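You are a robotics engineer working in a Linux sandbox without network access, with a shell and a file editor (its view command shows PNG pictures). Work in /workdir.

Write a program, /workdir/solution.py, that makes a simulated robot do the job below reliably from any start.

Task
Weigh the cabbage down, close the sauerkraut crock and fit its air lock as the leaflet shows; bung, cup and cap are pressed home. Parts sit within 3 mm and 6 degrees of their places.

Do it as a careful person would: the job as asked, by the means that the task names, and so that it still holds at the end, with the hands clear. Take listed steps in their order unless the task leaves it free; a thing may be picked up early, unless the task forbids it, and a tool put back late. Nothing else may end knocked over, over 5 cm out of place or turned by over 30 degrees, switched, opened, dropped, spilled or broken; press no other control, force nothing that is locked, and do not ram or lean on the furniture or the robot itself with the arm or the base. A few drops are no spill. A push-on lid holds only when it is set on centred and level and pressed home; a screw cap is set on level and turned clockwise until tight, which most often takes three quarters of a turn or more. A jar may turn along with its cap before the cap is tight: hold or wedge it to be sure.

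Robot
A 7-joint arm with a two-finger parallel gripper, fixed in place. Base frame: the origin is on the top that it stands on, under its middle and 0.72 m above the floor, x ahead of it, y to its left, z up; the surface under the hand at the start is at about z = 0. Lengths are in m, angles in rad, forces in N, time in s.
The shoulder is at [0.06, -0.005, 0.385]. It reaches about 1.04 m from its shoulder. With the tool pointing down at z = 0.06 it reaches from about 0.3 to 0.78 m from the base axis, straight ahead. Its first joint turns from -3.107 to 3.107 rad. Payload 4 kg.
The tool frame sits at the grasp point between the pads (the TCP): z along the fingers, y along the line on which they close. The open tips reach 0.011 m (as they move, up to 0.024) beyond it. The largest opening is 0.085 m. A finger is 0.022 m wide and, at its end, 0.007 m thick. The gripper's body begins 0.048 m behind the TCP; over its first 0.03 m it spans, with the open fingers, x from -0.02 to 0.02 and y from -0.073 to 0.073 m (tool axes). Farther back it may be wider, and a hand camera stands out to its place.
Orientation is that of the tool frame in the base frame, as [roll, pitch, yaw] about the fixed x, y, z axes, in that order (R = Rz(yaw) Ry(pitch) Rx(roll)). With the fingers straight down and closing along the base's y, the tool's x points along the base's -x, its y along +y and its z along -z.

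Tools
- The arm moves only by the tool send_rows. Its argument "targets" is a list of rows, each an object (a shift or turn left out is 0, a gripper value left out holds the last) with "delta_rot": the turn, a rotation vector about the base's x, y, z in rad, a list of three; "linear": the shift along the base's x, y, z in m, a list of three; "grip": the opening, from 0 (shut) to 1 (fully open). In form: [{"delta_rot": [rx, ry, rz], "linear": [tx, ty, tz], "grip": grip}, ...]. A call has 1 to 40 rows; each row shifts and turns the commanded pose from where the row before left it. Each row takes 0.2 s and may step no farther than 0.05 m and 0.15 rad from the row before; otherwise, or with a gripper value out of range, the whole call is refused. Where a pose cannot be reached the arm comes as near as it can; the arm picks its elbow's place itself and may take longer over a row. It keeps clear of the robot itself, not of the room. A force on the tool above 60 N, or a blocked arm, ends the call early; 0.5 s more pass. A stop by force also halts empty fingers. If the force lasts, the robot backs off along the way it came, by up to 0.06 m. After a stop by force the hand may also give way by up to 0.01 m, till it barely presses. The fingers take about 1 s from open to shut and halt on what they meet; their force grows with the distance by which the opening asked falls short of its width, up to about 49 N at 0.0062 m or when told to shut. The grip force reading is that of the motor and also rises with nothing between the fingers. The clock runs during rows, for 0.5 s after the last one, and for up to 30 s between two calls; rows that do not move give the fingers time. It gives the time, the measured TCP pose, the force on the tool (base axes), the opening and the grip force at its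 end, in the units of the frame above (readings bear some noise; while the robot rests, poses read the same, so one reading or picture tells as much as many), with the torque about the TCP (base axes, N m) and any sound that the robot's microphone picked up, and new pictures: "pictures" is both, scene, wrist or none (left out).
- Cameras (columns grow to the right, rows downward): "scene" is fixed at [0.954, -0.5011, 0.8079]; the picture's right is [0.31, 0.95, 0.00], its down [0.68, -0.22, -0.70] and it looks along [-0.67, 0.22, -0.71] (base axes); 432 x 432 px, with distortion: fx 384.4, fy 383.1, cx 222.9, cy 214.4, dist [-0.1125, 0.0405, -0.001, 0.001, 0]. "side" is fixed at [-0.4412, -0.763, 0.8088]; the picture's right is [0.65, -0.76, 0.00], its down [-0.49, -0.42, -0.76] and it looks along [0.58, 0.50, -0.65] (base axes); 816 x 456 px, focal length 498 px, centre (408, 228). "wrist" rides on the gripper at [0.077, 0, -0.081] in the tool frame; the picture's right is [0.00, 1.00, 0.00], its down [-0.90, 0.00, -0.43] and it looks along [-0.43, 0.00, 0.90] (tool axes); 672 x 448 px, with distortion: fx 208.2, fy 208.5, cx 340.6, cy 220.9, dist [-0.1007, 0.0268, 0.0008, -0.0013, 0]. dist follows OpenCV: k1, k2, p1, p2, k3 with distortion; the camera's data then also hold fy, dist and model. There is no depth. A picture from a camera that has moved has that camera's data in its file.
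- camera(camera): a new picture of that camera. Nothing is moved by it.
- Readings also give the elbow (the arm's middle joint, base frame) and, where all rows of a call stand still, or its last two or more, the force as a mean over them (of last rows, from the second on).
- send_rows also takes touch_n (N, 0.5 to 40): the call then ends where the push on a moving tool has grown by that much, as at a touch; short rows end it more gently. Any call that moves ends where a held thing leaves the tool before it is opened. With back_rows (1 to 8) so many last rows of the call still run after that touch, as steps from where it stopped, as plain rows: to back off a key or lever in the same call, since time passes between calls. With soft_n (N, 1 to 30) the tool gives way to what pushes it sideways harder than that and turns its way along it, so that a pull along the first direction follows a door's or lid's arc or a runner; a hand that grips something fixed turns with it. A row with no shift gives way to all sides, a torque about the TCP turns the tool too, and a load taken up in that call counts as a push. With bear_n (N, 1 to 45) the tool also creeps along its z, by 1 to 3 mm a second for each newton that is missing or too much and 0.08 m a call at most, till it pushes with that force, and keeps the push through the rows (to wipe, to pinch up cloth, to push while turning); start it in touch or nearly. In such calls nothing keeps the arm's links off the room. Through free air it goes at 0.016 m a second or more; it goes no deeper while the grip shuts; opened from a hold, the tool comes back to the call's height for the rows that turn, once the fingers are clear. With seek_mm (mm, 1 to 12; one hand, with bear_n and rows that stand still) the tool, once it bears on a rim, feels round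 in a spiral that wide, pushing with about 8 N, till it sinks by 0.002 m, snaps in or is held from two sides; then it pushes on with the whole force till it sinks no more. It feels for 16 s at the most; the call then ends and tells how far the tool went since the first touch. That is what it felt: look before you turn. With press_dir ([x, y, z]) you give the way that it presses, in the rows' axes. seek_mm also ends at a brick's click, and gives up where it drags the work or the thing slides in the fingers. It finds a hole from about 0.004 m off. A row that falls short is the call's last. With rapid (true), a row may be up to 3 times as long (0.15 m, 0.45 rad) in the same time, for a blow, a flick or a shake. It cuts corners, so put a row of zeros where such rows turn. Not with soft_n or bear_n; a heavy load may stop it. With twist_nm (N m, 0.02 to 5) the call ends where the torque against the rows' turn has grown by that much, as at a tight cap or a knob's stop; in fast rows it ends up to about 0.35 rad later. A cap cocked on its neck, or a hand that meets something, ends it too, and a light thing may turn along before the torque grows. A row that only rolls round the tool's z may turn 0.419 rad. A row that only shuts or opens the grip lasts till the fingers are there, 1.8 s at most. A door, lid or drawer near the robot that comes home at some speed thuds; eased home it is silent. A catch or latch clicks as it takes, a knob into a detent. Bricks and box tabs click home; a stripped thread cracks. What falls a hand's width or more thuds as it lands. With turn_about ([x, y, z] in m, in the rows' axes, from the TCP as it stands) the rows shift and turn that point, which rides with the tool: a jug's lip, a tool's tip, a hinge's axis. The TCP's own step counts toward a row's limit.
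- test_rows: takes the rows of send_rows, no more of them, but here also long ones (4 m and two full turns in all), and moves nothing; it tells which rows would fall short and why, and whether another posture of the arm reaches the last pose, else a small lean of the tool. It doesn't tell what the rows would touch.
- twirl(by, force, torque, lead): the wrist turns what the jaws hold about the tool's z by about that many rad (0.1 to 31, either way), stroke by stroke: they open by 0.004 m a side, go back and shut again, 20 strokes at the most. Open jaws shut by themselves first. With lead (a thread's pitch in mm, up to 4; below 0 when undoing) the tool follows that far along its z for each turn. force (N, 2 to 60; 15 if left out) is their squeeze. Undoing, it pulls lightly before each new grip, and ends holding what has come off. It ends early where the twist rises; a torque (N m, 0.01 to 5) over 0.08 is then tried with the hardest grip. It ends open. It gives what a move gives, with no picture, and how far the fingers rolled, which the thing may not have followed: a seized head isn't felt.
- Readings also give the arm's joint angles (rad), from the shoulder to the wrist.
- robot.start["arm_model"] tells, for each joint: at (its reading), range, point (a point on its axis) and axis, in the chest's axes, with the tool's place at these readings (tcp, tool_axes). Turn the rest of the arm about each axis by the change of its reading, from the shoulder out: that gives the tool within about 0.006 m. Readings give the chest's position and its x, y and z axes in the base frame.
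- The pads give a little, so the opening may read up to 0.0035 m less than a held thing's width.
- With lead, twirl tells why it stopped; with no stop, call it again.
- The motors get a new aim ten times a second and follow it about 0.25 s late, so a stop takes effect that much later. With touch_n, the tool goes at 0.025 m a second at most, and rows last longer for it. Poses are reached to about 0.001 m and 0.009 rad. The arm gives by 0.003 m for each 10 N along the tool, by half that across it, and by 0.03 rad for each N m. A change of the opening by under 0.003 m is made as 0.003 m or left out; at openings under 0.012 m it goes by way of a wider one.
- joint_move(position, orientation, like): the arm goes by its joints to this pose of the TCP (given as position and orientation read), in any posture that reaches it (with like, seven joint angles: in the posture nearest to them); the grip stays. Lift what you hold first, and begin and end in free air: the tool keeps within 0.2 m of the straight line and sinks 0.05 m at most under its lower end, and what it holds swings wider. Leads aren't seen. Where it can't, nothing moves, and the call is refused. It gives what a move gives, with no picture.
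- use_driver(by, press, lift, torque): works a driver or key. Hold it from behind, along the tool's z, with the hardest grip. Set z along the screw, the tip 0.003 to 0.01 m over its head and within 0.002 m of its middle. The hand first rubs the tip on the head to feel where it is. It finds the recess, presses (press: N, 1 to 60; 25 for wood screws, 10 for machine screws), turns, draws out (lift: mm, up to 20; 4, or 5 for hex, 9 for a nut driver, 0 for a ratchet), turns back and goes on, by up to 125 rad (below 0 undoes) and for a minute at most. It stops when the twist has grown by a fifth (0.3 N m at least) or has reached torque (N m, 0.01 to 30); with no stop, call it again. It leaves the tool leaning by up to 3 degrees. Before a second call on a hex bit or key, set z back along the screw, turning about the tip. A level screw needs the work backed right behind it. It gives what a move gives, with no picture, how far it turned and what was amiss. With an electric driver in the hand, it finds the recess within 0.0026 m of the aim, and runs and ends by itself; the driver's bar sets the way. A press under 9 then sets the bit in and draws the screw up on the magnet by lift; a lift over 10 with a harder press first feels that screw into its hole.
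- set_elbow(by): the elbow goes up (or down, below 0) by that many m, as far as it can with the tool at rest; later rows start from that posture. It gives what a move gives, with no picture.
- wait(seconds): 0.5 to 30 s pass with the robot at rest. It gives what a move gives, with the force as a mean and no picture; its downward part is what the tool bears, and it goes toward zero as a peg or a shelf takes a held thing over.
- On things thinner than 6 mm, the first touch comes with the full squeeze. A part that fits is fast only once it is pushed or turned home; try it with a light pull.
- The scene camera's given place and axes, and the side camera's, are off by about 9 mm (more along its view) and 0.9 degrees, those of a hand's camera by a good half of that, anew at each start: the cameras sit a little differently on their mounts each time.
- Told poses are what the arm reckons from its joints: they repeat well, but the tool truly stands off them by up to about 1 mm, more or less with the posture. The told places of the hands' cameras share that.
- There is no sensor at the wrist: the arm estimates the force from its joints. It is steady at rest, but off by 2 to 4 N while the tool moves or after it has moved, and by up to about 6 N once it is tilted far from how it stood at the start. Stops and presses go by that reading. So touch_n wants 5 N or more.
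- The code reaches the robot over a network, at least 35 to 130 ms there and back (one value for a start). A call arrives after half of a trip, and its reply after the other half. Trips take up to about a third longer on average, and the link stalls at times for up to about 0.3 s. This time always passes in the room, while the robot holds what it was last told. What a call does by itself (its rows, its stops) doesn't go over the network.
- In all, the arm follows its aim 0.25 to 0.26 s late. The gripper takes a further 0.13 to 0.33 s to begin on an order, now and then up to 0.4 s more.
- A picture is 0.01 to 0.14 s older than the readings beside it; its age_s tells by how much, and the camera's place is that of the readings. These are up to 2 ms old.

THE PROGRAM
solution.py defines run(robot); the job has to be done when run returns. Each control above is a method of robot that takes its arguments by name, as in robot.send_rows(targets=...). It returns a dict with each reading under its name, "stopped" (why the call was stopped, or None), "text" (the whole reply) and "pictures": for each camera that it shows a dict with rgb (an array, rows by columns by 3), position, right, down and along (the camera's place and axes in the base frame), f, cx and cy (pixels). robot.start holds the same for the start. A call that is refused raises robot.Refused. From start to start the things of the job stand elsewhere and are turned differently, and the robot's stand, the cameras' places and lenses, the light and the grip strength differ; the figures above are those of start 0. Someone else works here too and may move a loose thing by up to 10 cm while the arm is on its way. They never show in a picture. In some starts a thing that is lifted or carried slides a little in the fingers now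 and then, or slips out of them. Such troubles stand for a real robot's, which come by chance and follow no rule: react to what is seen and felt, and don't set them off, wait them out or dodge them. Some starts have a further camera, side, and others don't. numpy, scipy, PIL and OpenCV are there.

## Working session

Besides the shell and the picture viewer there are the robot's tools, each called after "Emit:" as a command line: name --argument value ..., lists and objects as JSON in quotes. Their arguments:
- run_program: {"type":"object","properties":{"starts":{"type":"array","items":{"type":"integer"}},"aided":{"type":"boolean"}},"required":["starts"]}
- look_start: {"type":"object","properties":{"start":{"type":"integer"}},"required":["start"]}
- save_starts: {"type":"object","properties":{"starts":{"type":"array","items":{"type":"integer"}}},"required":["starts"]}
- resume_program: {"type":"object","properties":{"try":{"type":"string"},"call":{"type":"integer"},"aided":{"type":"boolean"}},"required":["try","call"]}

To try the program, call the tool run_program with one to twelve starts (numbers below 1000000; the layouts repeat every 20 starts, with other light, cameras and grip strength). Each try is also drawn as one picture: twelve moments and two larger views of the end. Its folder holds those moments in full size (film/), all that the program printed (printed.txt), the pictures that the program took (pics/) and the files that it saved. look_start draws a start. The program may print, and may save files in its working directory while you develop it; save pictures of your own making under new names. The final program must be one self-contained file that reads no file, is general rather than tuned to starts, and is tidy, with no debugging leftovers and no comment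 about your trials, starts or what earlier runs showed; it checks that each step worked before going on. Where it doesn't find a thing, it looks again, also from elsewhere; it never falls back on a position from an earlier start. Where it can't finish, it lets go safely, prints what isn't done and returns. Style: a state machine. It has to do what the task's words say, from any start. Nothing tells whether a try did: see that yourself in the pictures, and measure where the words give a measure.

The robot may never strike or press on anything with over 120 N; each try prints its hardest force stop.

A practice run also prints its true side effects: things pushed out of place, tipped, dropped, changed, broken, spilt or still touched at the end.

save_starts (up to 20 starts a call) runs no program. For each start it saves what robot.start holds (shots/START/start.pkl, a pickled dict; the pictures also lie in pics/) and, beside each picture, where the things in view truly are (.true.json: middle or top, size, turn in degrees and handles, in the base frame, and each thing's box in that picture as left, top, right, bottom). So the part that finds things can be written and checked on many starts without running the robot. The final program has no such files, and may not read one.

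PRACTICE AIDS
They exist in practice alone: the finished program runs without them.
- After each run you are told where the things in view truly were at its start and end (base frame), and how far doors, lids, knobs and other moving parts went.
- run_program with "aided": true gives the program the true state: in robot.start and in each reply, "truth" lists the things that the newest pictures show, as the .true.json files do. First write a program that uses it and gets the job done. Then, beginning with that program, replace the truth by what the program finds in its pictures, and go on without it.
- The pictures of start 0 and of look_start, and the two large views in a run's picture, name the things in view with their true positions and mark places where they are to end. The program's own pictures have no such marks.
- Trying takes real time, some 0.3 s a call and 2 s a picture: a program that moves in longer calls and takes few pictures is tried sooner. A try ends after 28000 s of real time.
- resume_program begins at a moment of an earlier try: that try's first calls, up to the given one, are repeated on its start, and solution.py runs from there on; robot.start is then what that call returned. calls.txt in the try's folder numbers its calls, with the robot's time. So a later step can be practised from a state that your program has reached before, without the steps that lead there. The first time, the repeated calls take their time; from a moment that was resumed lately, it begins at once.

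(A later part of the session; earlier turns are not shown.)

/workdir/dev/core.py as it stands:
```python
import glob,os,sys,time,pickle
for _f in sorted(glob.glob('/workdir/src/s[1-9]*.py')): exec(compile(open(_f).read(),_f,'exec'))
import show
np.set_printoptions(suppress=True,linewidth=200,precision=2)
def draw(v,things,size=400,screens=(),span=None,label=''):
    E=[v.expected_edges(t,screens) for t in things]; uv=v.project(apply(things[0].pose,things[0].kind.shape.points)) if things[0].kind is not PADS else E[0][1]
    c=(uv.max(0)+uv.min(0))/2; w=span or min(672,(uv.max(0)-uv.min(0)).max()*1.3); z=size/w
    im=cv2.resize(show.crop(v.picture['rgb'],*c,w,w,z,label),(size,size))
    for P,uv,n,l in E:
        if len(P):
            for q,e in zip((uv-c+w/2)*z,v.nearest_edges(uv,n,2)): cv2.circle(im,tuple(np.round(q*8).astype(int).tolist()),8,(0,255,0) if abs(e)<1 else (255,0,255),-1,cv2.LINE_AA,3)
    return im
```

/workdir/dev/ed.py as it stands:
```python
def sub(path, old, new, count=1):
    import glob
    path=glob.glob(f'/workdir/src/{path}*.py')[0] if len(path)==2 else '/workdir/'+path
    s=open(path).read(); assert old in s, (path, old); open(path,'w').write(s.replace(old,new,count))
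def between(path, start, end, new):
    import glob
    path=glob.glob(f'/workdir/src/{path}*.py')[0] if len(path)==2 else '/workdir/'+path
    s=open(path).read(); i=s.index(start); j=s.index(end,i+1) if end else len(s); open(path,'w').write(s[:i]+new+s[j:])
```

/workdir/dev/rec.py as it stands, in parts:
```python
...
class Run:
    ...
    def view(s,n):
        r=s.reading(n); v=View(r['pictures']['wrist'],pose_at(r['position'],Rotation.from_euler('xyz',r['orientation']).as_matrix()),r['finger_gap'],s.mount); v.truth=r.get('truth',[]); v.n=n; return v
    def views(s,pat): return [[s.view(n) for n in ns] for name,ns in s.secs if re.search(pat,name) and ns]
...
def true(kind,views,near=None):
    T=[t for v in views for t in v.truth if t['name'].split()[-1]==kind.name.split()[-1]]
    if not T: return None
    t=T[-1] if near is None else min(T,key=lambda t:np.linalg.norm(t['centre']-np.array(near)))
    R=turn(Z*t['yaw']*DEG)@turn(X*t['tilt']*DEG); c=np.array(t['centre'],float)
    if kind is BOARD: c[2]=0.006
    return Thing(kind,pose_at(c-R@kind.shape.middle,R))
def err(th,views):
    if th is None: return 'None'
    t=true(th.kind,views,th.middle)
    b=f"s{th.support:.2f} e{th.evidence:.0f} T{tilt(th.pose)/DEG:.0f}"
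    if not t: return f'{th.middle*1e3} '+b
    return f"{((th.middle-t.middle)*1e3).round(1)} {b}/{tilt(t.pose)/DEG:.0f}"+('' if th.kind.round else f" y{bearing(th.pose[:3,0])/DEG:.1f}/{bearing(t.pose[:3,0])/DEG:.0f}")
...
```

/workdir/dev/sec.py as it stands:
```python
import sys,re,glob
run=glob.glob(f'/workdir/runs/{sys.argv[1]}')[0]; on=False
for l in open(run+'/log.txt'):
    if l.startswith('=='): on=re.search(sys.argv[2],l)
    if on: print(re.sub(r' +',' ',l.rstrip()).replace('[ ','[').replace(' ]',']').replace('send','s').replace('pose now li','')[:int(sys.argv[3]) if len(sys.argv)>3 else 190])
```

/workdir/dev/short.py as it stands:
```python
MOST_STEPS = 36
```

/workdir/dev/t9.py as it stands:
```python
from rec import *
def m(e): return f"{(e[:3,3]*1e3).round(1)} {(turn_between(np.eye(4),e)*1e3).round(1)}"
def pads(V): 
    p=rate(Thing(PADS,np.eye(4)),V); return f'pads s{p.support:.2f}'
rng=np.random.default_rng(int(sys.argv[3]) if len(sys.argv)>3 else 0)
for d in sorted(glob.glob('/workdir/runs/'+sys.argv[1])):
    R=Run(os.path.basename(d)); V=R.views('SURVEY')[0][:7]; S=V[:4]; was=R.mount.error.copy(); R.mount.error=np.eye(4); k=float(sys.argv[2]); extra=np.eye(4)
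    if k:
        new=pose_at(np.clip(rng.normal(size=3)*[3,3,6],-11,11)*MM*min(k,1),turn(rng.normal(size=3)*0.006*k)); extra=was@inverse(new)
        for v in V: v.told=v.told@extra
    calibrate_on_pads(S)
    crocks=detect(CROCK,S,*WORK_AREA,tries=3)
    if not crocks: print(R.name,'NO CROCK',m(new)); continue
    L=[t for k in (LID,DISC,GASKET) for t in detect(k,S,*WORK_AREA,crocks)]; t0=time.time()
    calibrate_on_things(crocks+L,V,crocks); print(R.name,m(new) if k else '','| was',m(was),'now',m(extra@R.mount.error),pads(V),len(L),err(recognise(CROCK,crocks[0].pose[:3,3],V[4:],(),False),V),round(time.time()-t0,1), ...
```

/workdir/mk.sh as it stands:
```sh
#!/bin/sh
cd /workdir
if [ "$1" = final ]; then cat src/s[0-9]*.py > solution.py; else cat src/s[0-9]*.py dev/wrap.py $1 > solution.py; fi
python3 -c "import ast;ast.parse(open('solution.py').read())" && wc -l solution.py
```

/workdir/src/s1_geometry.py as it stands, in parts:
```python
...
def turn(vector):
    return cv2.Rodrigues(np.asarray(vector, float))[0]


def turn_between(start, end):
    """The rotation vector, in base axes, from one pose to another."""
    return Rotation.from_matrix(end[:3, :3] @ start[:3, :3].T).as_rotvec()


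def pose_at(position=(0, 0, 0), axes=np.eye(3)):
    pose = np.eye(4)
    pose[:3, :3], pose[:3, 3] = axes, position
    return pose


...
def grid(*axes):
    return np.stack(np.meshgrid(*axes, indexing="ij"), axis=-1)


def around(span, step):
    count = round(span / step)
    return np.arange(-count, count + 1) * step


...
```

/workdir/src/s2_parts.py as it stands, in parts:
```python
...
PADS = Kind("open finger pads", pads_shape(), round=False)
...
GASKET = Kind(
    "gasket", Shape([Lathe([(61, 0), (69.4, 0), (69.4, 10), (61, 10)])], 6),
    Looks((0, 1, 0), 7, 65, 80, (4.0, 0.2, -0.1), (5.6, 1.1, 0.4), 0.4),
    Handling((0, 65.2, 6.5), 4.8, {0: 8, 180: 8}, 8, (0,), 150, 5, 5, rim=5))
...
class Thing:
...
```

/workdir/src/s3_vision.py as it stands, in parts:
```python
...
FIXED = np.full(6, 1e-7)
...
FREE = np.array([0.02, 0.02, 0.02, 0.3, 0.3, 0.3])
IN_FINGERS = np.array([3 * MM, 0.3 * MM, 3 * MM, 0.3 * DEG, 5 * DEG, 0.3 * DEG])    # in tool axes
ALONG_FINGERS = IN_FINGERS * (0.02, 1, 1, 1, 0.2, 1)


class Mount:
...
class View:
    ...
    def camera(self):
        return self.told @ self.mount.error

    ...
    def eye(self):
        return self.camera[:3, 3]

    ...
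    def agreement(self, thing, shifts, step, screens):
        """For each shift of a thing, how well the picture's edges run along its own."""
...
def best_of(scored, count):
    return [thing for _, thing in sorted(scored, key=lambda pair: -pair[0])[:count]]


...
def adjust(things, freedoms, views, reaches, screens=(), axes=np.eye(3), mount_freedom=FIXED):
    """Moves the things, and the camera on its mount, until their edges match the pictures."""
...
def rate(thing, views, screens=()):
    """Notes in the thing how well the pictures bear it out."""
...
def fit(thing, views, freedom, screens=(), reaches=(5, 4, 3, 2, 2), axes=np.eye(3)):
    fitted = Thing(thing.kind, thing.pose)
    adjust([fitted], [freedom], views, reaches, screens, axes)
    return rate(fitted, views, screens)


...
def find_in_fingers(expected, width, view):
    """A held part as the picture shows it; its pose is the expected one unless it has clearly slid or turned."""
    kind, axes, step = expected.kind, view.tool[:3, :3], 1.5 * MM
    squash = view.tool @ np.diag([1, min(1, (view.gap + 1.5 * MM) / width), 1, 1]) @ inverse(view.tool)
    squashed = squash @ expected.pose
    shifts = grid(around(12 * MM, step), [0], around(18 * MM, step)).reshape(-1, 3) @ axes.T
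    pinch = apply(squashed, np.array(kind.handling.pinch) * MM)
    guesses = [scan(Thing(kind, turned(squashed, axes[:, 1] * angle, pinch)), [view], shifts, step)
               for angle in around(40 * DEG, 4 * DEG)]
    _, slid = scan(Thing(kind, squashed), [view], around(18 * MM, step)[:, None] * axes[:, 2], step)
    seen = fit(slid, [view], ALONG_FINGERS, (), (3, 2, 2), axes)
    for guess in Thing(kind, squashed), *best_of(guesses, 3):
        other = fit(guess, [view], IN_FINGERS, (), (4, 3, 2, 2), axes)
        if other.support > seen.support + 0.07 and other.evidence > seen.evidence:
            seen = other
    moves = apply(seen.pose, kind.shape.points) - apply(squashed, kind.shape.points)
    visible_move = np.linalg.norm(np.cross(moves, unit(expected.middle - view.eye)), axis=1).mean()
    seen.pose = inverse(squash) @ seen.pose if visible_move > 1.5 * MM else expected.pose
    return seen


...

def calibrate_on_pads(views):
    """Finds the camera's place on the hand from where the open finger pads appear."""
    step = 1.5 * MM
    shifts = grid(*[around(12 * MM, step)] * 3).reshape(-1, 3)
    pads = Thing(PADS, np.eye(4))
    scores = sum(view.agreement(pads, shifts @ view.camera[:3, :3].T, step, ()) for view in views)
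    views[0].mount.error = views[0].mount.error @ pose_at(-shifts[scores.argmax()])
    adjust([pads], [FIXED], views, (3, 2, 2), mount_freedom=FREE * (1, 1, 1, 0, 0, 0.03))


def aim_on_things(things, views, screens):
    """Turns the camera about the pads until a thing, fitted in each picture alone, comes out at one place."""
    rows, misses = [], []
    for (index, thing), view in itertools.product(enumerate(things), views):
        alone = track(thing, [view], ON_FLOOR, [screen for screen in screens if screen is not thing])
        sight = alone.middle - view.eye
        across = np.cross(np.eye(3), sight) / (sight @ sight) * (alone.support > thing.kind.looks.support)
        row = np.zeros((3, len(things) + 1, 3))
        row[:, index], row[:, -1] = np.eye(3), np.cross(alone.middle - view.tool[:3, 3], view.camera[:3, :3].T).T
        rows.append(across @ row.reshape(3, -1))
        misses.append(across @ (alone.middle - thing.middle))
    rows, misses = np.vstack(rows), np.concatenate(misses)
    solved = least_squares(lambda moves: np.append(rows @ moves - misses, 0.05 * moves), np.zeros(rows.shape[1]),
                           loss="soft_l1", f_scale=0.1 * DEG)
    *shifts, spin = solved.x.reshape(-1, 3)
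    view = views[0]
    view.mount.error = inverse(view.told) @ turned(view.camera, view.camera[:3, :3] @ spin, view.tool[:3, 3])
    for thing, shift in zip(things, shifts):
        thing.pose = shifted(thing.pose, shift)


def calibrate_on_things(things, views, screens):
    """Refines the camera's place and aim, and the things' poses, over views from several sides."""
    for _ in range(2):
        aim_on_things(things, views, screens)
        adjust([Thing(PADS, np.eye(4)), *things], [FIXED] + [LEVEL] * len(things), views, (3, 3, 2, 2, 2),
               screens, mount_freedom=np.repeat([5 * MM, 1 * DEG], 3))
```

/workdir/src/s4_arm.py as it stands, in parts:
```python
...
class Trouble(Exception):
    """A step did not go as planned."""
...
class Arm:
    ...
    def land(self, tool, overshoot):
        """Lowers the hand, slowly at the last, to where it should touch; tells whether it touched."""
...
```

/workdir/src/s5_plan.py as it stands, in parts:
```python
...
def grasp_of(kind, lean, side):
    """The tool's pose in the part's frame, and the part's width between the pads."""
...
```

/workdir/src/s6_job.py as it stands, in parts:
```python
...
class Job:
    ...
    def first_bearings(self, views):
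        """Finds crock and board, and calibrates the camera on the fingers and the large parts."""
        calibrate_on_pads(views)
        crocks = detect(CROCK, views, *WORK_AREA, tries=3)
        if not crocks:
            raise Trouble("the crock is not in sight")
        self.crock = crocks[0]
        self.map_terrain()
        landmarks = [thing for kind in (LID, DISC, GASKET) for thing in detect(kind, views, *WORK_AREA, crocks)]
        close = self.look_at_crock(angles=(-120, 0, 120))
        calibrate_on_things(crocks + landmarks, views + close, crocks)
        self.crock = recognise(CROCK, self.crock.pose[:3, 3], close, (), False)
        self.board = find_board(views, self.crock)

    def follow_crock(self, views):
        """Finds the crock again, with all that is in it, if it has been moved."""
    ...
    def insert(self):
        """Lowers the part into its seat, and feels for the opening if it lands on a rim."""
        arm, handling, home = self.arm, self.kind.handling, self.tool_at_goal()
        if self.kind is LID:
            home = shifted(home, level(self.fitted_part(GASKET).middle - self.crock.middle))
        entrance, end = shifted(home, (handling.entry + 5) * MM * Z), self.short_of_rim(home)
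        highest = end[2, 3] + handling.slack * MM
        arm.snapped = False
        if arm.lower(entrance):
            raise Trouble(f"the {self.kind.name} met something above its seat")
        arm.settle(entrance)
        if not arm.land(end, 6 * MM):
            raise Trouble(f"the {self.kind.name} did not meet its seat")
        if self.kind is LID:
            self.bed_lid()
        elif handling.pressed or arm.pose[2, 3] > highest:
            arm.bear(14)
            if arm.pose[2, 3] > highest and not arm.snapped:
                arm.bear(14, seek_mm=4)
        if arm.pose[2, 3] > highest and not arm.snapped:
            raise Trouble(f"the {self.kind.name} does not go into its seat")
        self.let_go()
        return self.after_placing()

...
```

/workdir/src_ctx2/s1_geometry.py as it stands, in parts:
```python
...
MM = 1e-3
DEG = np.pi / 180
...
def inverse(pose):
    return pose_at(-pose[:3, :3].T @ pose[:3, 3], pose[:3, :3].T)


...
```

```bash
cd /workdir && for r in 011_start15 011_start23; do python3 dev/sec.py $r '(CARRY|INSERT|RECOVER|SET_DOWN) gasket' 230; done; grep -h 'inhand gasket' runs/00[89]*/log.txt runs/01*/log.txt | cut -c1-200
```

```text
== CARRY gasket
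 #99 t227 s3 [0. 0. 60.4] -> [393.8 -187.7 97.4] F[0. -0.5 -2.2] g7.7/45 q[-0.2 0.7 0.4 2.1 -0.7 0.4 -0.7]
 #100 t230 s13 [-196.9 -11. 115.7] -> [197.4 -199.3 212.9] F[1.2 1.1 -1.9] g7.7/45 q[-0.5 0.2 0.5 2.4 -0.2 0.5 0.2]
 #101 t231 s1 [0. 0. 0.] {'pictures': 'wrist'} -> [197.4 -199.2 212.9] F[1.2 1.1 -1.9] g7.7/45
 inhand gasket [141.7 -233. 177.3] T0.6 y-59.1 s0.47 e239 ERR [-0.3 -2. -5.7] T4 y-48.0 | moved [-0. -0.1 15.3] [0. -0.6 0.] | plan [-0.4 -2. 9.6] T4 y-48.0
 #102 t232 s1 [-0.8 0.9 15.5] -> [195.9 -198.6 228.7] F[-0.6 1.1 -1.1] g7.7/45
 -> INSERT cpu 0.3
== INSERT gasket
 #103 t233 s4 [0.7 0.3 -16.3] {'touch_n': 8} -> [196.4 -198.3 211.6] F[-0.2 -1.3 -0.5] g7.7/45
 #104 t234 s1 [0.2 -0. -4.2] {'touch_n': 8} -> [196.9 -198.4 207.5] F[-0.7 0. -0.4] g7.7/45
 #105 t236 s6 [-0.3 0.1 -11.1] {'touch_n': 8} -> [197. -198.7 196.] F[0.7 0. 1.5] g7.7/45
!! insert: the gasket did not meet its seat
 -> RECOVER cpu 0.0
== RECOVER gasket
 #106 t237 s2 [0. 0. 32.6] -> [196.7 -198.5 229.8] F[0.8 0.2 -1.2] g7.7/45
 -> CARRY cpu 0.1
== CARRY gasket
 #107 t240 s14 [199.4 -128.2 -117.3] -> [396.9 -326.3 144.2] F[0.5 -0.7 0.] g0.0/36 q[-0.5 0.7 0.4 1.8 -0.4 0.7 0.1] row 14: the held thing left the tool; the commanded pose is now the measured on {'heard': 'thud', 'stopped in row
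 #108 t241 wait0 [0. 0. 0.] {'seconds': 0.5} -> [396.9 -326.3 144.1] F[0.4 -0.4 -0.5] g0.0/36
!! carry: the gasket slipped out of the fingers
 -> RECOVER cpu 0.0
== RECOVER gasket
 #109 t244 s3 [0. 0. 0.] {'grip': 85.0} -> [396.9 -326.3 144.1] F[0.4 -0.4 -0.5] g84.7/0
 -> LOCATE cpu 0.0
== CARRY gasket
 #128 t290 s3 [0. 0. 60.5] -> [315.4 -341.2 98.3] F[1.1 0.4 -2.3] g9.7/45 q[-0.5 0.9 0.7 2. -0.9 0.7 0.5]
 #129 t291 s1 [0. 0. 15.] -> [315.4 -340.2 112.8] F[0.1 0. -0.5] g9.7/45
 #130 t294 join0 [0. 0. 0.] -> [315.2 -341.2 113.2] F[-0.1 -0.3 -1.6] g9.7/45 q[-0.9 0.7 0. 1.9 -0. 0.5 -0.3]
 #131 t298 s13 [-230.3 75.7 100.3] -> [84.8 -265.5 213.3] F[-0.9 -0.4 0.2] g9.2/45 q[-1.5 0.2 -0. 2.4 0. 0.5 0.4]
 #132 t298 s1 [0. 0. 0.] {'pictures': 'wrist'} -> [85. -265.6 213.2] F[-0.8 -0.3 0.2] g9.2/46
 inhand gasket [139.9 -230.6 192.7] T0.0 y120.5 s0.65 e558 ERR [-0.1 0.4 -0.3] T1 y-29.0 | moved [-2.3 -0. 0.] [-0. -0.3 -0.] | plan [1.1 -1.6 -0.3] T1 y-29.0
 #133 t299 s1 [1.2 -1.9 0.2] -> [86.4 -267.3 214.2] F[-1.6 -0.6 0.2] g9.2/45
 -> INSERT cpu 0.3
== INSERT gasket
 #134 t301 s4 [-0.2 -0.2 -16.8] {'touch_n': 8} -> [86.3 -268.1 197.2] F[-0.5 0.5 -0.4] g9.2/45
 #135 t302 s1 [-0.1 0.4 0.1] -> [85.6 -267.1 196.8] F[0. 0.5 -0.3] g9.2/45
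 #136 t302 s1 [0.4 -0.3 0.4] -> [86.4 -268.3 198.] F[0.3 1.5 -0.1] g9.2/45
 #137 t303 s1 [-0.1 0.5 -0.4] -> [86.5 -267.8 196.7] F[-0.7 0.4 -0.5] g9.2/45
 #138 t305 s7 [-0.3 0.3 -12.1] {'touch_n': 8} -> [86.3 -267.2 191.6] F[2. 0.1 0.8] g9.2/45 row 5: TOUCH pos {'stopped in row 5': 'the force on the tool changed by as much as was asked; the commanded '}
 #139 t306 s3 [0. 0. 0.] {'grip': 23.2} -> [86.3 -267.1 191.6] F[1.7 0.1 0.3] g22.9/0
 #140 t307 s2 [0. 0. 28.1] -> [86.6 -267.3 219.7] F[-2.1 0.1 -0.7] g22.9/0
 #141 t310 s3 [0. 0. 0.] {'grip': 85.0} -> [86.6 -267.4 219.4] F[-1.1 -0.2 -0.2] g84.7/0
 -> INSPECT cpu 0.1
== CARRY gasket
 #102 t229 s3 [0. 0. 59.7] -> [423. -176.5 98.3] F[0.7 1.4 -0.8] g9.9/52 q[-0.7 0.8 -0.3 2. 0.5 0.4 -0.8]
 #103 t232 s13 [-218.4 4.8 116.4] -> [205.1 -171.8 214.2] F[1.2 1.5 -0.2] g9.9/52 q[-1.3 0.2 -0.5 2.5 0.2 0.5 -0.2]
 #104 t233 s1 [0. 0. 0.] {'pictures': 'wrist'} -> [205.2 -171.7 214.1] F[1.1 1.4 -0.2] g9.9/52
 inhand gasket [158.9 -217.9 193.8] T0.1 y-45.2 s0.64 e561 ERR [-0.1 -0.9 0.8] T0 y-68.0 | moved [0. 0. 0.] [0. 0. 0.] | plan [-0.1 -0.9 0.8] T0 y-68.0
 -> INSERT cpu 0.2
== INSERT gasket
 #105 t235 s4 [-0.5 0.1 -15.5] {'touch_n': 8} -> [204.5 -171.5 198.9] F[0. 1.6 0.9] g9.9/51
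 #106 t237 s7 [0.2 -0.1 -12.9] {'touch_n': 8} -> [204.7 -172. 191.6] F[-0.7 1.9 1.] g9.9/52 row 6: TOUCH pos {'stopped in row 6': 'the force on the tool changed by as much as was asked; the commanded '}
 #107 t238 s3 [0. 0. 0.] {'grip': 23.9} -> [204.7 -172. 191.6] F[-0.4 1.9 0.5] g23.5/0
 #108 t240 s2 [0. 0. 28.1] -> [204.3 -171.7 220.] F[-1.6 1.2 -0.6] g23.5/0
 #109 t242 s3 [0. 0. 0.] {'grip': 85.0} -> [204.2 -171.5 219.7] F[-1.6 1.2 -0.4] g85.3/0
 -> INSPECT cpu 0.1
== CARRY gasket
 #120 t266 s2 [0. 0. 27.8] -> [203.2 -262.3 220.8] F[-2.4 1.6 -1.2] g9.9/53
 #121 t272 s23 [-110.5 45.3 -5.5] -> [93.5 -216.7 214.9] F[0.7 1.7 -1.4] g9.9/52 q[-1.7 0.2 -0.3 2.5 0.1 0.5 -0.3]
 #122 t272 s1 [0. 0. 0.] {'pictures': 'wrist'} -> [93.5 -216.8 214.8] F[0.7 1.7 -1.5] g9.9/52
 inhand gasket [158.8 -216. 186.5] T3.1 y89.8 s0.59 e470 ERR [0.8 0. -5.5] T2 y158.0 | moved [-1.2 -0. 7.7] [-0. 3.3 0.] | plan [0.8 -1.2 2.1] T2 y158.0
 #123 t274 s1 [-0.8 -3.2 7.9] -> [92.7 -220.5 223.1] F[0.5 1.4 0.1] g9.9/52
 -> INSERT cpu 0.3
== INSERT gasket
 #124 t275 s4 [0. 0.5 -16.4] {'touch_n': 8} -> [93. -220.2 206.2] F[-0.2 1.6 0.6] g9.9/52
 #125 t276 s2 [-0.3 0.2 -4.5] {'touch_n': 8} -> [92.1 -219.5 202.4] F[-1. -1. 0.7] g9.9/52
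 #126 t277 s1 [0.4 -0.3 -0.5] -> [92.5 -220.3 201.2] F[-0.4 0.4 0.6] g9.9/52
 #127 t279 s6 [0.2 0.3 -10.5] {'touch_n': 8} -> [92.8 -219.5 193.4] F[-0.9 2.1 6.9] g9.9/52
!! insert: the gasket did not meet its seat
 -> RECOVER cpu 0.0
== RECOVER gasket
 #128 t279 s1 [0. 0. 1.4] -> [92.8 -219.6 193.5] F[-1. 1.6 4.9] g9.9/52
 #129 t280 s2 [0. 0. 29.9] -> [93.3 -219.1 222.7] F[-0.6 1.9 -1.3] g9.9/52
 -> CARRY cpu 0.1
== CARRY gasket
 #130 t284 s15 [262.4 -88.8 -117.2] -> [355.5 -308. 105.9] F[-0.9 2.4 -1.4] g9.9/52 q[-1.1 0.8 -0.4 1.9 0.5 0.6 -0.4]
 #131 t285 s1 [0. 0. 0.] {'pictures': 'wrist'} -> [355.5 -308.2 105.6] F[-0.8 2.3 -1.4] g9.9/52
 inhand gasket [399.9 -260.3 77.2] T0.3 y134.9 s0.63 e536 ERR [-0.1 0.7 -4.8] T3 y-157.0 | moved [0. 0. 0.] [0. 0. 0.] | plan [-0.1 0.7 -4.8] T3 y-157.0
 -> SET_DOWN cpu 0.3
== SET_DOWN gasket
 #132 t288 s13 [0.2 0.1 -55.4] {'touch_n': 8} -> [355.6 -308.7 49.6] F[-1.7 1.8 -1.1] g9.9/52 q[-1. 0.9 -0.3 1.9 0.6 0.5 -0.5]
 #133 t289 s1 [0.1 0.4 0.4] -> [355.9 -308.4 50.8] F[-0.2 2.5 -0.9] g9.9/52
 #134 t291 s13 [-0.2 0.3 -25.6] {'touch_n': 8} -> [354.9 -308.3 43.5] F[-1. 1.6 -0.2] g9.9/51 row 7: TOUCH pos {'stopped in row 7': 'the force on the tool changed by as much as was asked; the commanded '}
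 #135 t293 s3 [0. 0. 0.] {'grip': 23.9} -> [355.9 -307.6 43.5] F[0.2 0.9 -1.4] g23.5/0
 #136 t294 s3 [0. 0. 52.7] -> [355.6 -308.3 97.4] F[-1.2 2.9 -0.3] g23.5/0 q[-1.1 0.8 -0.4 1.9 0.5 0.6 -0.4]
 #137 t297 s3 [0. 0. 0.] {'grip': 85.0} -> [355.3 -308. 96.2] F[-0.8 2. -0.1] g84.7/0
 -> REALIGN cpu 0.0
== CARRY gasket
 #154 t335 s3 [0. 0. 59.1] -> [445.4 -213.4 98.4] F[-0.4 1. -1.1] g9.9/52 q[-0.4 0.8 0.2 1.9 -0.3 0.5 -0.]
 #155 t338 s13 [-240.9 41.5 116.6] -> [205.2 -171.4 214.6] F[-0.9 0.3 -2.5] g9.9/52 q[-0.6 0.2 0.3 2.5 -0.1 0.5 0.2]
 #156 t339 s1 [0. 0. 0.] {'pictures': 'wrist'} -> [205.2 -171.3 214.6] F[-0.8 0.4 -2.5] g9.9/52
 inhand gasket [158.6 -217.2 191.5] T0.8 y-45.3 s0.56 e415 ERR [-0.4 -1.2 -1.5] T1 y-157.0 | moved [-0. -0. 2.7] [0. -0.3 0.] | plan [-0.4 -1.2 1.2] T1 y-157.0
 #157 t340 s1 [-0.8 -0.4 3.1] -> [204.1 -172.4 218.2] F[-0.3 1.7 -2.5] g9.9/52
 -> INSERT cpu 0.3
== INSERT gasket
 #158 t342 s4 [0.3 0.7 -16.5] {'touch_n': 8} -> [204.2 -171.1 201.] F[-1.9 2.3 -0.9] g9.9/52
 #159 t342 s1 [0.1 -0.4 0.5] -> [204.7 -171.9 201.9] F[-2.1 1.5 -0.4] g9.9/52
 #160 t343 s2 [-0.3 0.2 -4.9] {'touch_n': 8} -> [203.7 -171.5 197.4] F[-1.4 1.3 -0.9] g9.9/52
 #161 t344 s1 [0.5 -0.2 -0.2] -> [204.4 -171.6 197.2] F[-0.4 1.9 -1.] g9.9/52
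 #162 t346 s6 [-0. -0.1 -11.2] {'touch_n': 8} -> [204.8 -171.8 191.4] F[-0.3 3.7 1.8] g9.9/52 row 6: TOUCH pos {'stopped in row 6': 'the force on the tool changed by as much as was asked; the commanded '}
 #163 t348 s3 [0. 0. 0.] {'grip': 23.9} -> [205. -171.9 191.4] F[0.2 3.4 1.2] g23.5/0
 #164 t349 s2 [0. 0. 25.2] -> [204.7 -171.6 216.7] F[-0.7 1. -1.] g23.5/0
 #165 t351 s3 [0. 0. 0.] {'grip': 85.0} -> [204.8 -171.6 216.5] F[-0.8 1.1 -0.9] g85.3/0
 -> INSPECT cpu 0.1
 inhand gasket [ 166.3 -223.9  192.2] T0.3 y106.6 s0.74 e746 ERR [ 0.3 -0.9 -0.8] T0 y67.0 | moved [0. 0. 0.] [0. 0. 0.] | plan  [ 0.3 -0.9 -0.8] T0 y67.0
 inhand gasket [ 152.4 -235.8  193.3] T0.8 y-60.6 s0.62 e584 ERR [-0.6  0.2 -0.7] T0 y-29.0 | moved [ 2.6 -0.1  0.3] [-0.  -0.7 -0. ] | plan  [-1.9  2.4 -0.5] T0 y-29.0
 inhand gasket [ 164.2 -225.   193. ] T0.3 y-46.6 s0.57 e460 ERR [ 0.2 -1.   0. ] T0 y78.0 | moved [0. 0. 0.] [0. 0. 0.] | plan  [ 0.2 -1.   0. ] T0 y78.0
 inhand gasket [ 191.8 -228.2  193.2] T0.2 y-42.8 s0.66 e680 ERR [-1.2 -0.2  0.2] T0 y-10.0 | moved [0. 0. 0.] [0. 0. 0.] | plan  [-1.2 -0.2  0.2] T0 y-10.0
 inhand gasket [ 147.4 -221.9  193.1] T0.3 y89.7 s0.59 e494 ERR [0.4 0.1 0.1] T1 y-45.0 | moved [0. 0. 0.] [0. 0. 0.] | plan  [0.4 0.1 0.1] T1 y-45.0
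 inhand gasket [ 148.7 -221.9  192.7] T0.2 y91.0 s0.67 e658 ERR [ 0.7  1.1 -0.3] T0 y12.0 | moved [0. 0. 0.] [0. 0. 0.] | plan  [ 0.7  1.1 -0.3] T0 y12.0
 inhand gasket [ 169.1 -221.4  192.9] T0.5 y-46.1 s0.68 e690 ERR [ 0.1 -0.4 -0.1] T0 y-16.0 | moved [ 1.8 -0.  -0. ] [-0.  -0.5 -0. ] | plan  [-1.2  0.9 -0.1] T0 y-16.0
 inhand gasket [ 136.2 -226.9  192.6] T0.2 y90.5 s0.59 e439 ERR [ 0.2 -0.9 -0.4] T0 y-78.0 | moved [0. 0. 0.] [0. 0. 0.] | plan  [ 0.2 -0.9 -0.4] T0 y-78.0
 inhand gasket [ 150.3 -237.5  188.9] T1.0 y-59.0 s0.65 e584 ERR [-0.7 -0.5 -1.1] T1 y-25.0 | moved [ 1.4 -0.   4.4] [ 0.  -0.9  0. ] | plan  [-1.4  0.7  3.3] T1 y-25.0
 inhand gasket [ 154.9 -212.9  192.3] T0.2 y105.0 s0.64 e585 ERR [-0.1  1.1 -0.7] T0 y-30.0 | moved [0. 0. 0.] [0. 0. 0.] | plan  [-0.1  1.1 -0.7] T0 y-30.0
 inhand gasket [ 177.2 -225.9  193.2] T0.1 y106.2 s0.70 e686 ERR [ 2.2 -1.9  0.2] T0 y113.0 | moved [0. 0. 0.] [0. 0. 0.] | plan  [ 2.2 -1.9  0.2] T0 y113.0
 inhand gasket [ 141.7 -233.   177.3] T0.6 y-59.1 s0.47 e239 ERR [-0.3 -2.  -5.7] T4 y-48.0 | moved [-0.  -0.1 15.3] [ 0.  -0.6  0. ] | plan  [-0.4 -2.   9.6] T4 y-48.0
 inhand gasket [ 139.9 -230.6  192.7] T0.0 y120.5 s0.65 e558 ERR [-0.1  0.4 -0.3] T1 y-29.0 | moved [-2.3 -0.   0. ] [-0.  -0.3 -0. ] | plan  [ 1.1 -1.6 -0.3] T1 y-29.0
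 inhand gasket [ 141.1 -216.5  192. ] T0.4 y-61.1 s0.69 e660 ERR [-0.9  0.5 -1. ] T1 y-150.0 | moved [0. 0. 0.] [0. 0. 0.] | plan  [-0.9  0.5 -1. ] T1 y-150.0
 inhand gasket [ 144.6 -226.3  192.8] T0.1 y90.9 s0.68 e699 ERR [ 0.6 -1.3 -0.2] T0 y-43.0 | moved [0. 0. 0.] [0. 0. 0.] | plan  [ 0.6 -1.3 -0.2] T0 y-43.0
 inhand gasket [ 151.3 -238.2  192.4] T0.6 y-59.2 s0.64 e565 ERR [-0.7 -1.2 -0.6] T0 y-26.0 | moved [ 2.5 -0.1  0.2] [-0.  -0.3 -0. ] | plan  [-2.   1.  -0.4] T0 y-26.0
 inhand gasket [ 158.9 -217.9  193.8] T0.1 y-45.2 s0.64 e561 ERR [-0.1 -0.9  0.8] T0 y-68.0 | moved [0. 0. 0.] [0. 0. 0.] | plan  [-0.1 -0.9  0.8] T0 y-68.0
 inhand gasket [ 158.8 -216.   186.5] T3.1 y89.8 s0.59 e470 ERR [ 0.8  0.  -5.5] T2 y158.0 | moved [-1.2 -0.   7.7] [-0.   3.3  0. ] | plan  [ 0.8 -1.2  2.1] T2 y158.0
 inhand gasket [ 399.9 -260.3   77.2] T0.3 y134.9 s0.63 e536 ERR [-0.1  0.7 -4.8] T3 y-157.0 | moved [0. 0. 0.] [0. 0. 0.] | plan  [-0.1  0.7 -4.8] T3 y-157.0
 inhand gasket [ 158.6 -217.2  191.5] T0.8 y-45.3 s0.56 e415 ERR [-0.4 -1.2 -1.5] T1 y-157.0 | moved [-0.  -0.   2.7] [ 0.  -0.3  0. ] | plan  [-0.4 -1.2  1.2] T1 y-157.0
 inhand gasket [ 148.3 -235.9  193.1] T0.3 y90.9 s0.64 e579 ERR [ 0.3  1.1 -0.9] T0 y-43.0 | moved [0. 0. 0.] [0. 0. 0.] | plan  [ 0.3  1.1 -0.9] T0 y-43.0
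 inhand gasket [ 155.1 -221.4  192.8] T0.4 y-45.3 s0.54 e416 ERR [-0.9  0.6 -0.2] T1 y-93.0 | moved [0. 0. 0.] [0. 0. 0.] | plan  [-0.9  0.6 -0.2] T1 y-93.0
```

```bash
cd /workdir/dev && cat t8.py; python3 - <<'E'
from ed import *
between('s3','def calibrate_on_pads','def aim_on_things','''def calibrate_on_pads(views):
    """Finds the camera's place on the hand from where the open finger pads appear."""
    mount, step = views[0].mount, 1.5 * MM
    shifts = grid(*[around(15 * MM, step)] * 3).reshape(-1, 3)
    pads = Thing(PADS, np.eye(4))
    scores = sum(view.agreement(pads, shifts @ view.camera[:3, :3].T, step, ()) for view in views[-4:])
    along_fingers = views[0].tool[:3, 2] @ views[0].camera[:3, :3]
    fits = []
    for mount.error in [mount.error @ pose_at(depth * along_fingers - shifts[scores.argmax()])
                        for depth in around(3 * MM, step)]:
        adjust([pads], [FIXED], views, (3, 2, 2, 2), mount_freedom=FREE * (1, 1, 1, 0, 0, 0.03))
        fits.append((rate(pads, views).evidence, mount.error))
    mount.error = best_of(fits, 1)[0]


''')
sub('s3','''    for _ in range(2):
        aim_on''','''    for _ in range(2):
        calibrate_on_pads(views)
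        aim_on''')
E
(python3 t9.py '00[6-9]*' 2.5 1 > /tmp/a.txt & python3 t9.py '01*' 2.5 3 > /tmp/b.txt; wait); cat /tmp/a.txt /tmp/b.txt | sed 's/| was.* now/| now/'
```

```text
from rec import *
for name in ('008_start17','008_start1','009_start5','009_start10'):
  R=Run(name)
  for k in (DISC,GASKET,LID,BUNG,CUP,BELL,CAP):
    for V in R.views('CARRY '+k.name)[-1:]:
        v=V[0]; b=true(k,V); o=[]
        if k is not GASKET: b.pose=shifted(b.pose,-v.tool[:3,1]*((b.middle-v.tool[:3,3])@v.tool[:3,1]))
        for s in (0*Z,5*Z,10*Z,3*v.tool[:3,0]):
            f=find_in_fingers(Thing(k,shifted(b.pose,s*MM)),k.handling.widths[0]*MM,v); o.append(err(f,V).split(' e')[0])
        print(name[4:],k.name[-5:],*o)
006_start3 [1.  2.5 2. ] [-19.5  13.6   6.7] | now [ 0.3  6.6 11.4] [ 5.8 -1.  -4.1] pads s0.65 3 [ 0.9 -0.3 -0.6] s0.85 e5565 T0/0 y0.1/0 9.8
007_start0 [-1.6  1.7  2.2] [4.4 0.4 8.2] | now [  4.7   1.8 -10.8] [4.6 6.1 1.6] pads s0.73 3 [-0.5  0.9 -0.4] s0.88 e4902 T0/0 y-179.1/1 9.5
007_start1 [-2.2 -0.5 -2.9] [ 9.   0.6 -4.4] | now [-3.6  2.6 -2.5] [-5.5  8.5 -3.9] pads s0.70 3 [-0.   0.  -0.5] s0.86 e5030 T0/0 y0.8/2 11.4
007_start2 [-2.3 -0.8  0. ] [-4.1 19.4 15.1] | now [ 1.3 -0.8 -0.9] [-6.   6.8 -1.2] pads s0.70 3 [ 0.4  0.  -0.6] s0.85 e5030 T0/0 y0.8/1 11.7
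007_start4 [-8.1 -5.7 -1. ] [-6.3  3.2  3.3] | now [ 2.7  3.  -9.9] [-3.4 -4.2  4.2] pads s0.66 3 [ 0.1 -0.6 -0.5] s0.86 e4785 T0/0 y-0.5/-1 8.7
007_start7 [ 6.4 -3.3 -2.3] [30.6  9.7  9.9] | now [ 1.5 -0.5  6.5] [-3.7  4.  13. ] pads s0.68 3 [-0.1 -0.2 -0.7] s0.87 e5542 T0/0 y-0.7/-1 11.2
007_start9 [-1.5 -4.9  1. ] [  1.6 -18.4 -10.2] | now [-2.   0.9 -2.1] [-8.3  1.2  7.9] pads s0.71 3 [-0.1  0.3 -0.6] s0.85 e4991 T0/0 y-179.0/0 9.0
008_start1 [-0.2 -2.8 -0.6] [ 1.4  0.5 -7.6] | now [-3.5  2.6 -2.6] [-6.   8.4 -3.7] pads s0.70 3 [ 0.1  0.  -0.6] s0.87 e5130 T0/0 y1.6/2 9.0
008_start11 [1.8 2.7 1.9] [-12.3  11.   -7.5] | now [0.2 2.8 5.6] [-6.6  3.3  2.4] pads s0.70 3 [ 0.4  1.2 -0.3] s0.85 e5238 T0/0 y-0.0/0 10.0
008_start17 [ 2.6 -3.2  5.5] [ -0.3 -18.7  -4.7] | now [4.1 0.6 4.4] [-5.4  2.8  3. ] pads s0.71 3 [ 0.4 -0.6 -0.3] s0.87 e5413 T0/0 y-1.0/-2 11.6
008_start19 [ 0.2  0.8 -5.9] [-16.6   3.   -7. ] | now [ 4.4 -2.8  7.8] [-3.4  1.6 -2.2] pads s0.71 3 [-0.4 -0.7 -0.6] s0.87 e5497 T0/0 y0.9/2 10.9
009_start10 [ 0.7  2.3 -9.9] [ 3.8 18.4 -4.5] | now [-2.6  5.3  2.1] [-6.5  0.3 -0.5] pads s0.61 3 [-0.5  0.3 -0.8] s0.79 e4510 T0/0 y179.9/0 10.3
009_start2 [-2.4  2.3  1.5] [ 13.4  -5.2 -22.2] | now [ 1.2 -0.9 -0.8] [-6.   6.9 -1.2] pads s0.74 3 [ 0.4 -0.1 -0.5] s0.86 e5162 T0/0 y0.9/1 9.9
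009_start5 [-0.3 -1.3  4.7] [  2.9 -24.5 -17.9] | now [-5.5 -2.4  1.3] [-2.4 -1.  -6.1] pads s0.63 3 [-0.7  0.2 -0.5] s0.85 e5028 T0/0 y-178.9/1 7.3
010_start12 [ 6.1 -7.7  2.5] [-8.5 -6.8 -3.2] | now [-1.6  3.3  2.8] [ -6.9   2.  -10.1] pads s0.76 3 [ 0.4  0.3 -0.5] s0.86 e5289 T0/0 y-0.5/-1 12.2
010_start13 [-6.1 -0.7 -5.2] [49.8  3.4 -5.3] | now [ -0.3   2.5 -11.1] [-3.4  0.4  3.8] pads s0.61 3 [-0.8 -0.3 -0.8] s0.83 e4401 T0/0 y-0.2/1 11.1
010_start2 [-0.8 -2.  -6.3] [-5.9  7.2 -3.6] | now [ 1.2 -0.9 -0.8] [-6.   6.7 -1.3] pads s0.73 3 [ 0.5 -0.1 -0.6] s0.83 e4830 T0/0 y0.8/1 11.8
010_start8 [ 2.9 -0.6  0.1] [23.2  8.2 -7.6] | now [2.1 0.1 2.6] [-6.8  8.3 -2. ] pads s0.65 3 [-0.1 -0.2 -0.5] s0.84 e5036 T0/0 y-179.4/0 11.8
011_start14 [-0.5  1.6 11. ] [-4.  -3.7 15. ] | now [-2.2  5.4  1.8] [-8.   4.3  3.8] pads s0.58 3 [ 1.1  0.1 -0. ] s0.79 e4499 T0/0 y-179.1/1 8.8
011_start15 [-2.7 -0.9  5.3] [ 8.7  1.4 10.1] | now [-1.7  0.5 -6.7] [-1.6 -5.1 -1. ] pads s0.64 3 [ 0.1 -0.5 -0.6] s0.86 e4861 T0/0 y0.5/1 11.4
011_start16 [-8.5  3.1 -5.8] [-25.    4.1  10.5] | now [ 3.3 -3.5 -3.7] [-6.4 -0.9 -0.8] pads s0.71 3 [ 0.2  1.  -0.9] s0.84 e4803 T0/0 y-0.7/-1 10.4
011_start18 [-1.3 -3.2  0.2] [-0.8 21.1 11.2] | now [-1.1 -1.3  5.2] [-0.7  4.3  7.9] pads s0.70 3 [ 0.5 -0.4 -0.4] s0.86 e5325 T0/0 y1.6/1 8.8
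011_start22 [ 0.6  3.3 -1.2] [-13.9   8.8   8.7] | now [ 0.2  4.9 -3.8] [-2.7  7.8 -3.2] pads s0.64 3 [ 0.3 -0.1 -0.7] s0.87 e5101 T0/0 y-179.2/1 11.3
011_start23 [-0.6 -2.3  1.4] [-37.4  10.4   7.4] | now [-5.3  4.1 -3.8] [16.4  6.9  1.3] pads s0.66 3 [ 1.  -1.4 -0.1] s0.85 e4876 T0/0 y-179.8/0 11.4
011_start42 [-4.9  0.2 -5.8] [ 11.4 -30.5 -13.7] | now [-2.3  0.7 -1. ] [-7.7  4.   4.4] pads s0.63 2 [-0.   1.  -0.4] s0.82 e4736 T0/0 y0.8/1 10.3
011_start6 [  2.1   3.5 -11. ] [-7.5  4.9 -9.1] | now [-0.6  3.4  6.2] [-8.2  1.   3.6] pads s0.69 3 [-0.4  0.9 -0.8] s0.80 e4841 T0/0 y180.0/0 11.4
```

```bash
cd /workdir/dev && python3 - <<'E'
from ed import *
between('s3','    fits = []\n    for mount.error','        adjust([pads]','''    start, fits = mount.error @ pose_at(-shifts[scores.argmax()]), []
    for depth in around(3 * MM, step):
        mount.error = start @ pose_at(depth * along_fingers)
''')
sub('s6','''close, (), False)
''','''close, (), False)
        if self.crock.support < 0.75 - 0.1 * self.sweeps:
            raise Trouble("the pictures of the crock do not agree with each other")
''')
sub('s3','''               for angle in around(40 * DEG, 4 * DEG)]
''','''               for angle in around(40 * DEG, 4 * DEG)]
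    freedom = SAGGING if kind is GASKET else IN_FINGERS
''')
sub('s3','fit(guess, [view], IN_FINGERS, ()','fit(guess, [view], freedom, ()')
sub('s3','''ALONG_FINGERS = IN_FINGERS * (0.02, 1, 1, 1, 0.2, 1)
''','''ALONG_FINGERS = IN_FINGERS * (0.02, 1, 1, 1, 0.2, 1)
SAGGING = IN_FINGERS * (1, 3, 1, 15, 1, 1)
''')
E
cat > t10.py <<'E'
from rec import *
ims=[]
for d in sorted(glob.glob('/workdir/runs/01*')):
  R=Run(os.path.basename(d))
  if R.name.endswith('23'): R.mount.error=pose_at(np.array([-5.3,4.1,-3.8])*MM,turn(np.array([16.4,6.9,1.3])*MM))
  for V in R.views('CARRY gasket'):
    v=V[0]; b=true(GASKET,V)
    e=min((Thing(GASKET,v.tool@inverse(grasp_of(GASKET,0,s)[0])) for s in (0,180)),key=lambda t:np.linalg.norm(t.middle-b.middle))
    f=find_in_fingers(e,8*MM,v); print(R.name,v.n,err(f,V),'| plan',err(e,V),turn_between(e.pose,f.pose)@v.tool[:3,:3]/DEG)
E
python3 t10.py
```

```text
010_start12 104 [-1.2  0.9 -0.1] s0.69 e707 T0/0 | plan [-1.2  0.9 -0.1] s0.00 e0 T0/0 [0. 0. 0.]
010_start13 103 [ 0.3 -0.8 -1.2] s0.59 e441 T0/0 | plan [ 0.3 -0.8 -1.2] s0.00 e0 T0/0 [0. 0. 0.]
010_start2 107 [-0.6 -0.4 -0.8] s0.65 e592 T1/1 | plan [-1.2  0.6  3.1] s0.00 e0 T0/1 [ 0.35 -0.96  0.  ]
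010_start8 120 [ 0.   0.6 -0.2] s0.63 e562 T0/0 | plan [ 0.   0.6 -0.2] s0.00 e0 T0/0 [0. 0. 0.]
011_start14 104 [ 1.6 -0.3  0.4] s0.71 e701 T0/0 | plan [ 2.4 -2.  -0. ] s0.00 e0 T0/0 [-0.18 -0.05 -0.  ]
011_start15 101 [-1.2 -0.8 -4.7] s0.69 e610 T3/4 | plan [-0.5 -1.6  9.4] s0.00 e0 T0/4 [1.72 2.47 0.06]
011_start15 132 [ 0.2  0.4 -0.1] s0.67 e586 T0/1 | plan [ 1.2 -1.5 -0.2] s0.00 e0 T0/1 [-0.46 -0.42 -0.  ]
011_start16 113 [-0.9  0.3 -0.8] s0.70 e685 T0/1 | plan [-0.9  0.3 -0.8] s0.00 e0 T0/1 [0. 0. 0.]
011_start18 119 [ 0.8 -1.2 -0.4] s0.69 e708 T0/0 | plan [ 0.8 -1.2 -0.4] s0.00 e0 T0/0 [0. 0. 0.]
011_start22 98 [-0.5 -0.7 -0.7] s0.70 e665 T1/0 | plan [-1.8  0.9 -0.8] s0.00 e0 T0/0 [-0.06 -0.46 -0.  ]
011_start23 104 [-0.1 -0.7  0.8] s0.65 e566 T0/0 | plan [-0.1 -0.7  0.8] s0.00 e0 T0/0 [0. 0. 0.]
011_start23 122 [ 0.8 -0.9  2.6] s0.62 e530 T0/2 | plan [ 0.8 -0.9  2.6] s0.00 e0 T0/2 [0. 0. 0.]
011_start23 131 [ 0.9 -0.5  3.1] s0.73 e731 T3/3 | plan [ 0.9 -0.5  3.1] s0.00 e0 T3/3 [0. 0. 0.]
011_start23 156 [-0.3 -1.1  1.4] s0.60 e480 T0/1 | plan [-0.3 -1.1  1.4] s0.00 e0 T0/1 [0. 0. 0.]
011_start42 100 [ 0.2  1.1 -1.3] s0.66 e619 T0/0 | plan [ 0.2  1.1 -1.3] s0.00 e0 T0/0 [0. 0. 0.]
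011_start6 101 [-0.9  0.5 -0.2] s0.59 e513 T0/1 | plan [-0.9  0.5 -0.2] s0.00 e0 T0/1 [0. 0. 0.]
```

```bash
cd /workdir/dev && python3 - <<'E'
from ed import *
sub('s6','arm.land(end, 6 * MM)','arm.land(end, 14 * MM)')
E
cd .. && ./mk.sh dev/short.py && python3 - <<'E'
import ast,re,glob
s=''.join(open(f).read() for f in sorted(glob.glob('/workdir/src/s[0-9]*.py')))
t=ast.parse(s); names=set()
for n in ast.walk(t):
    if isinstance(n,(ast.FunctionDef,ast.ClassDef)): names.add(n.name)
    if isinstance(n,ast.Name) and isinstance(n.ctx,ast.Store): names.add(n.id)
    if isinstance(n,ast.Attribute) and isinstance(n.ctx,ast.Store): names.add(n.attr)
    if isinstance(n,ast.arg): names.add(n.arg)
print([n for n in names if len(re.findall(r'\b'+n+r'\b',s,re.I))<2])
print(max(len(l) for l in s.splitlines()))
E
```

```text
1796 solution.py
[]
121
```

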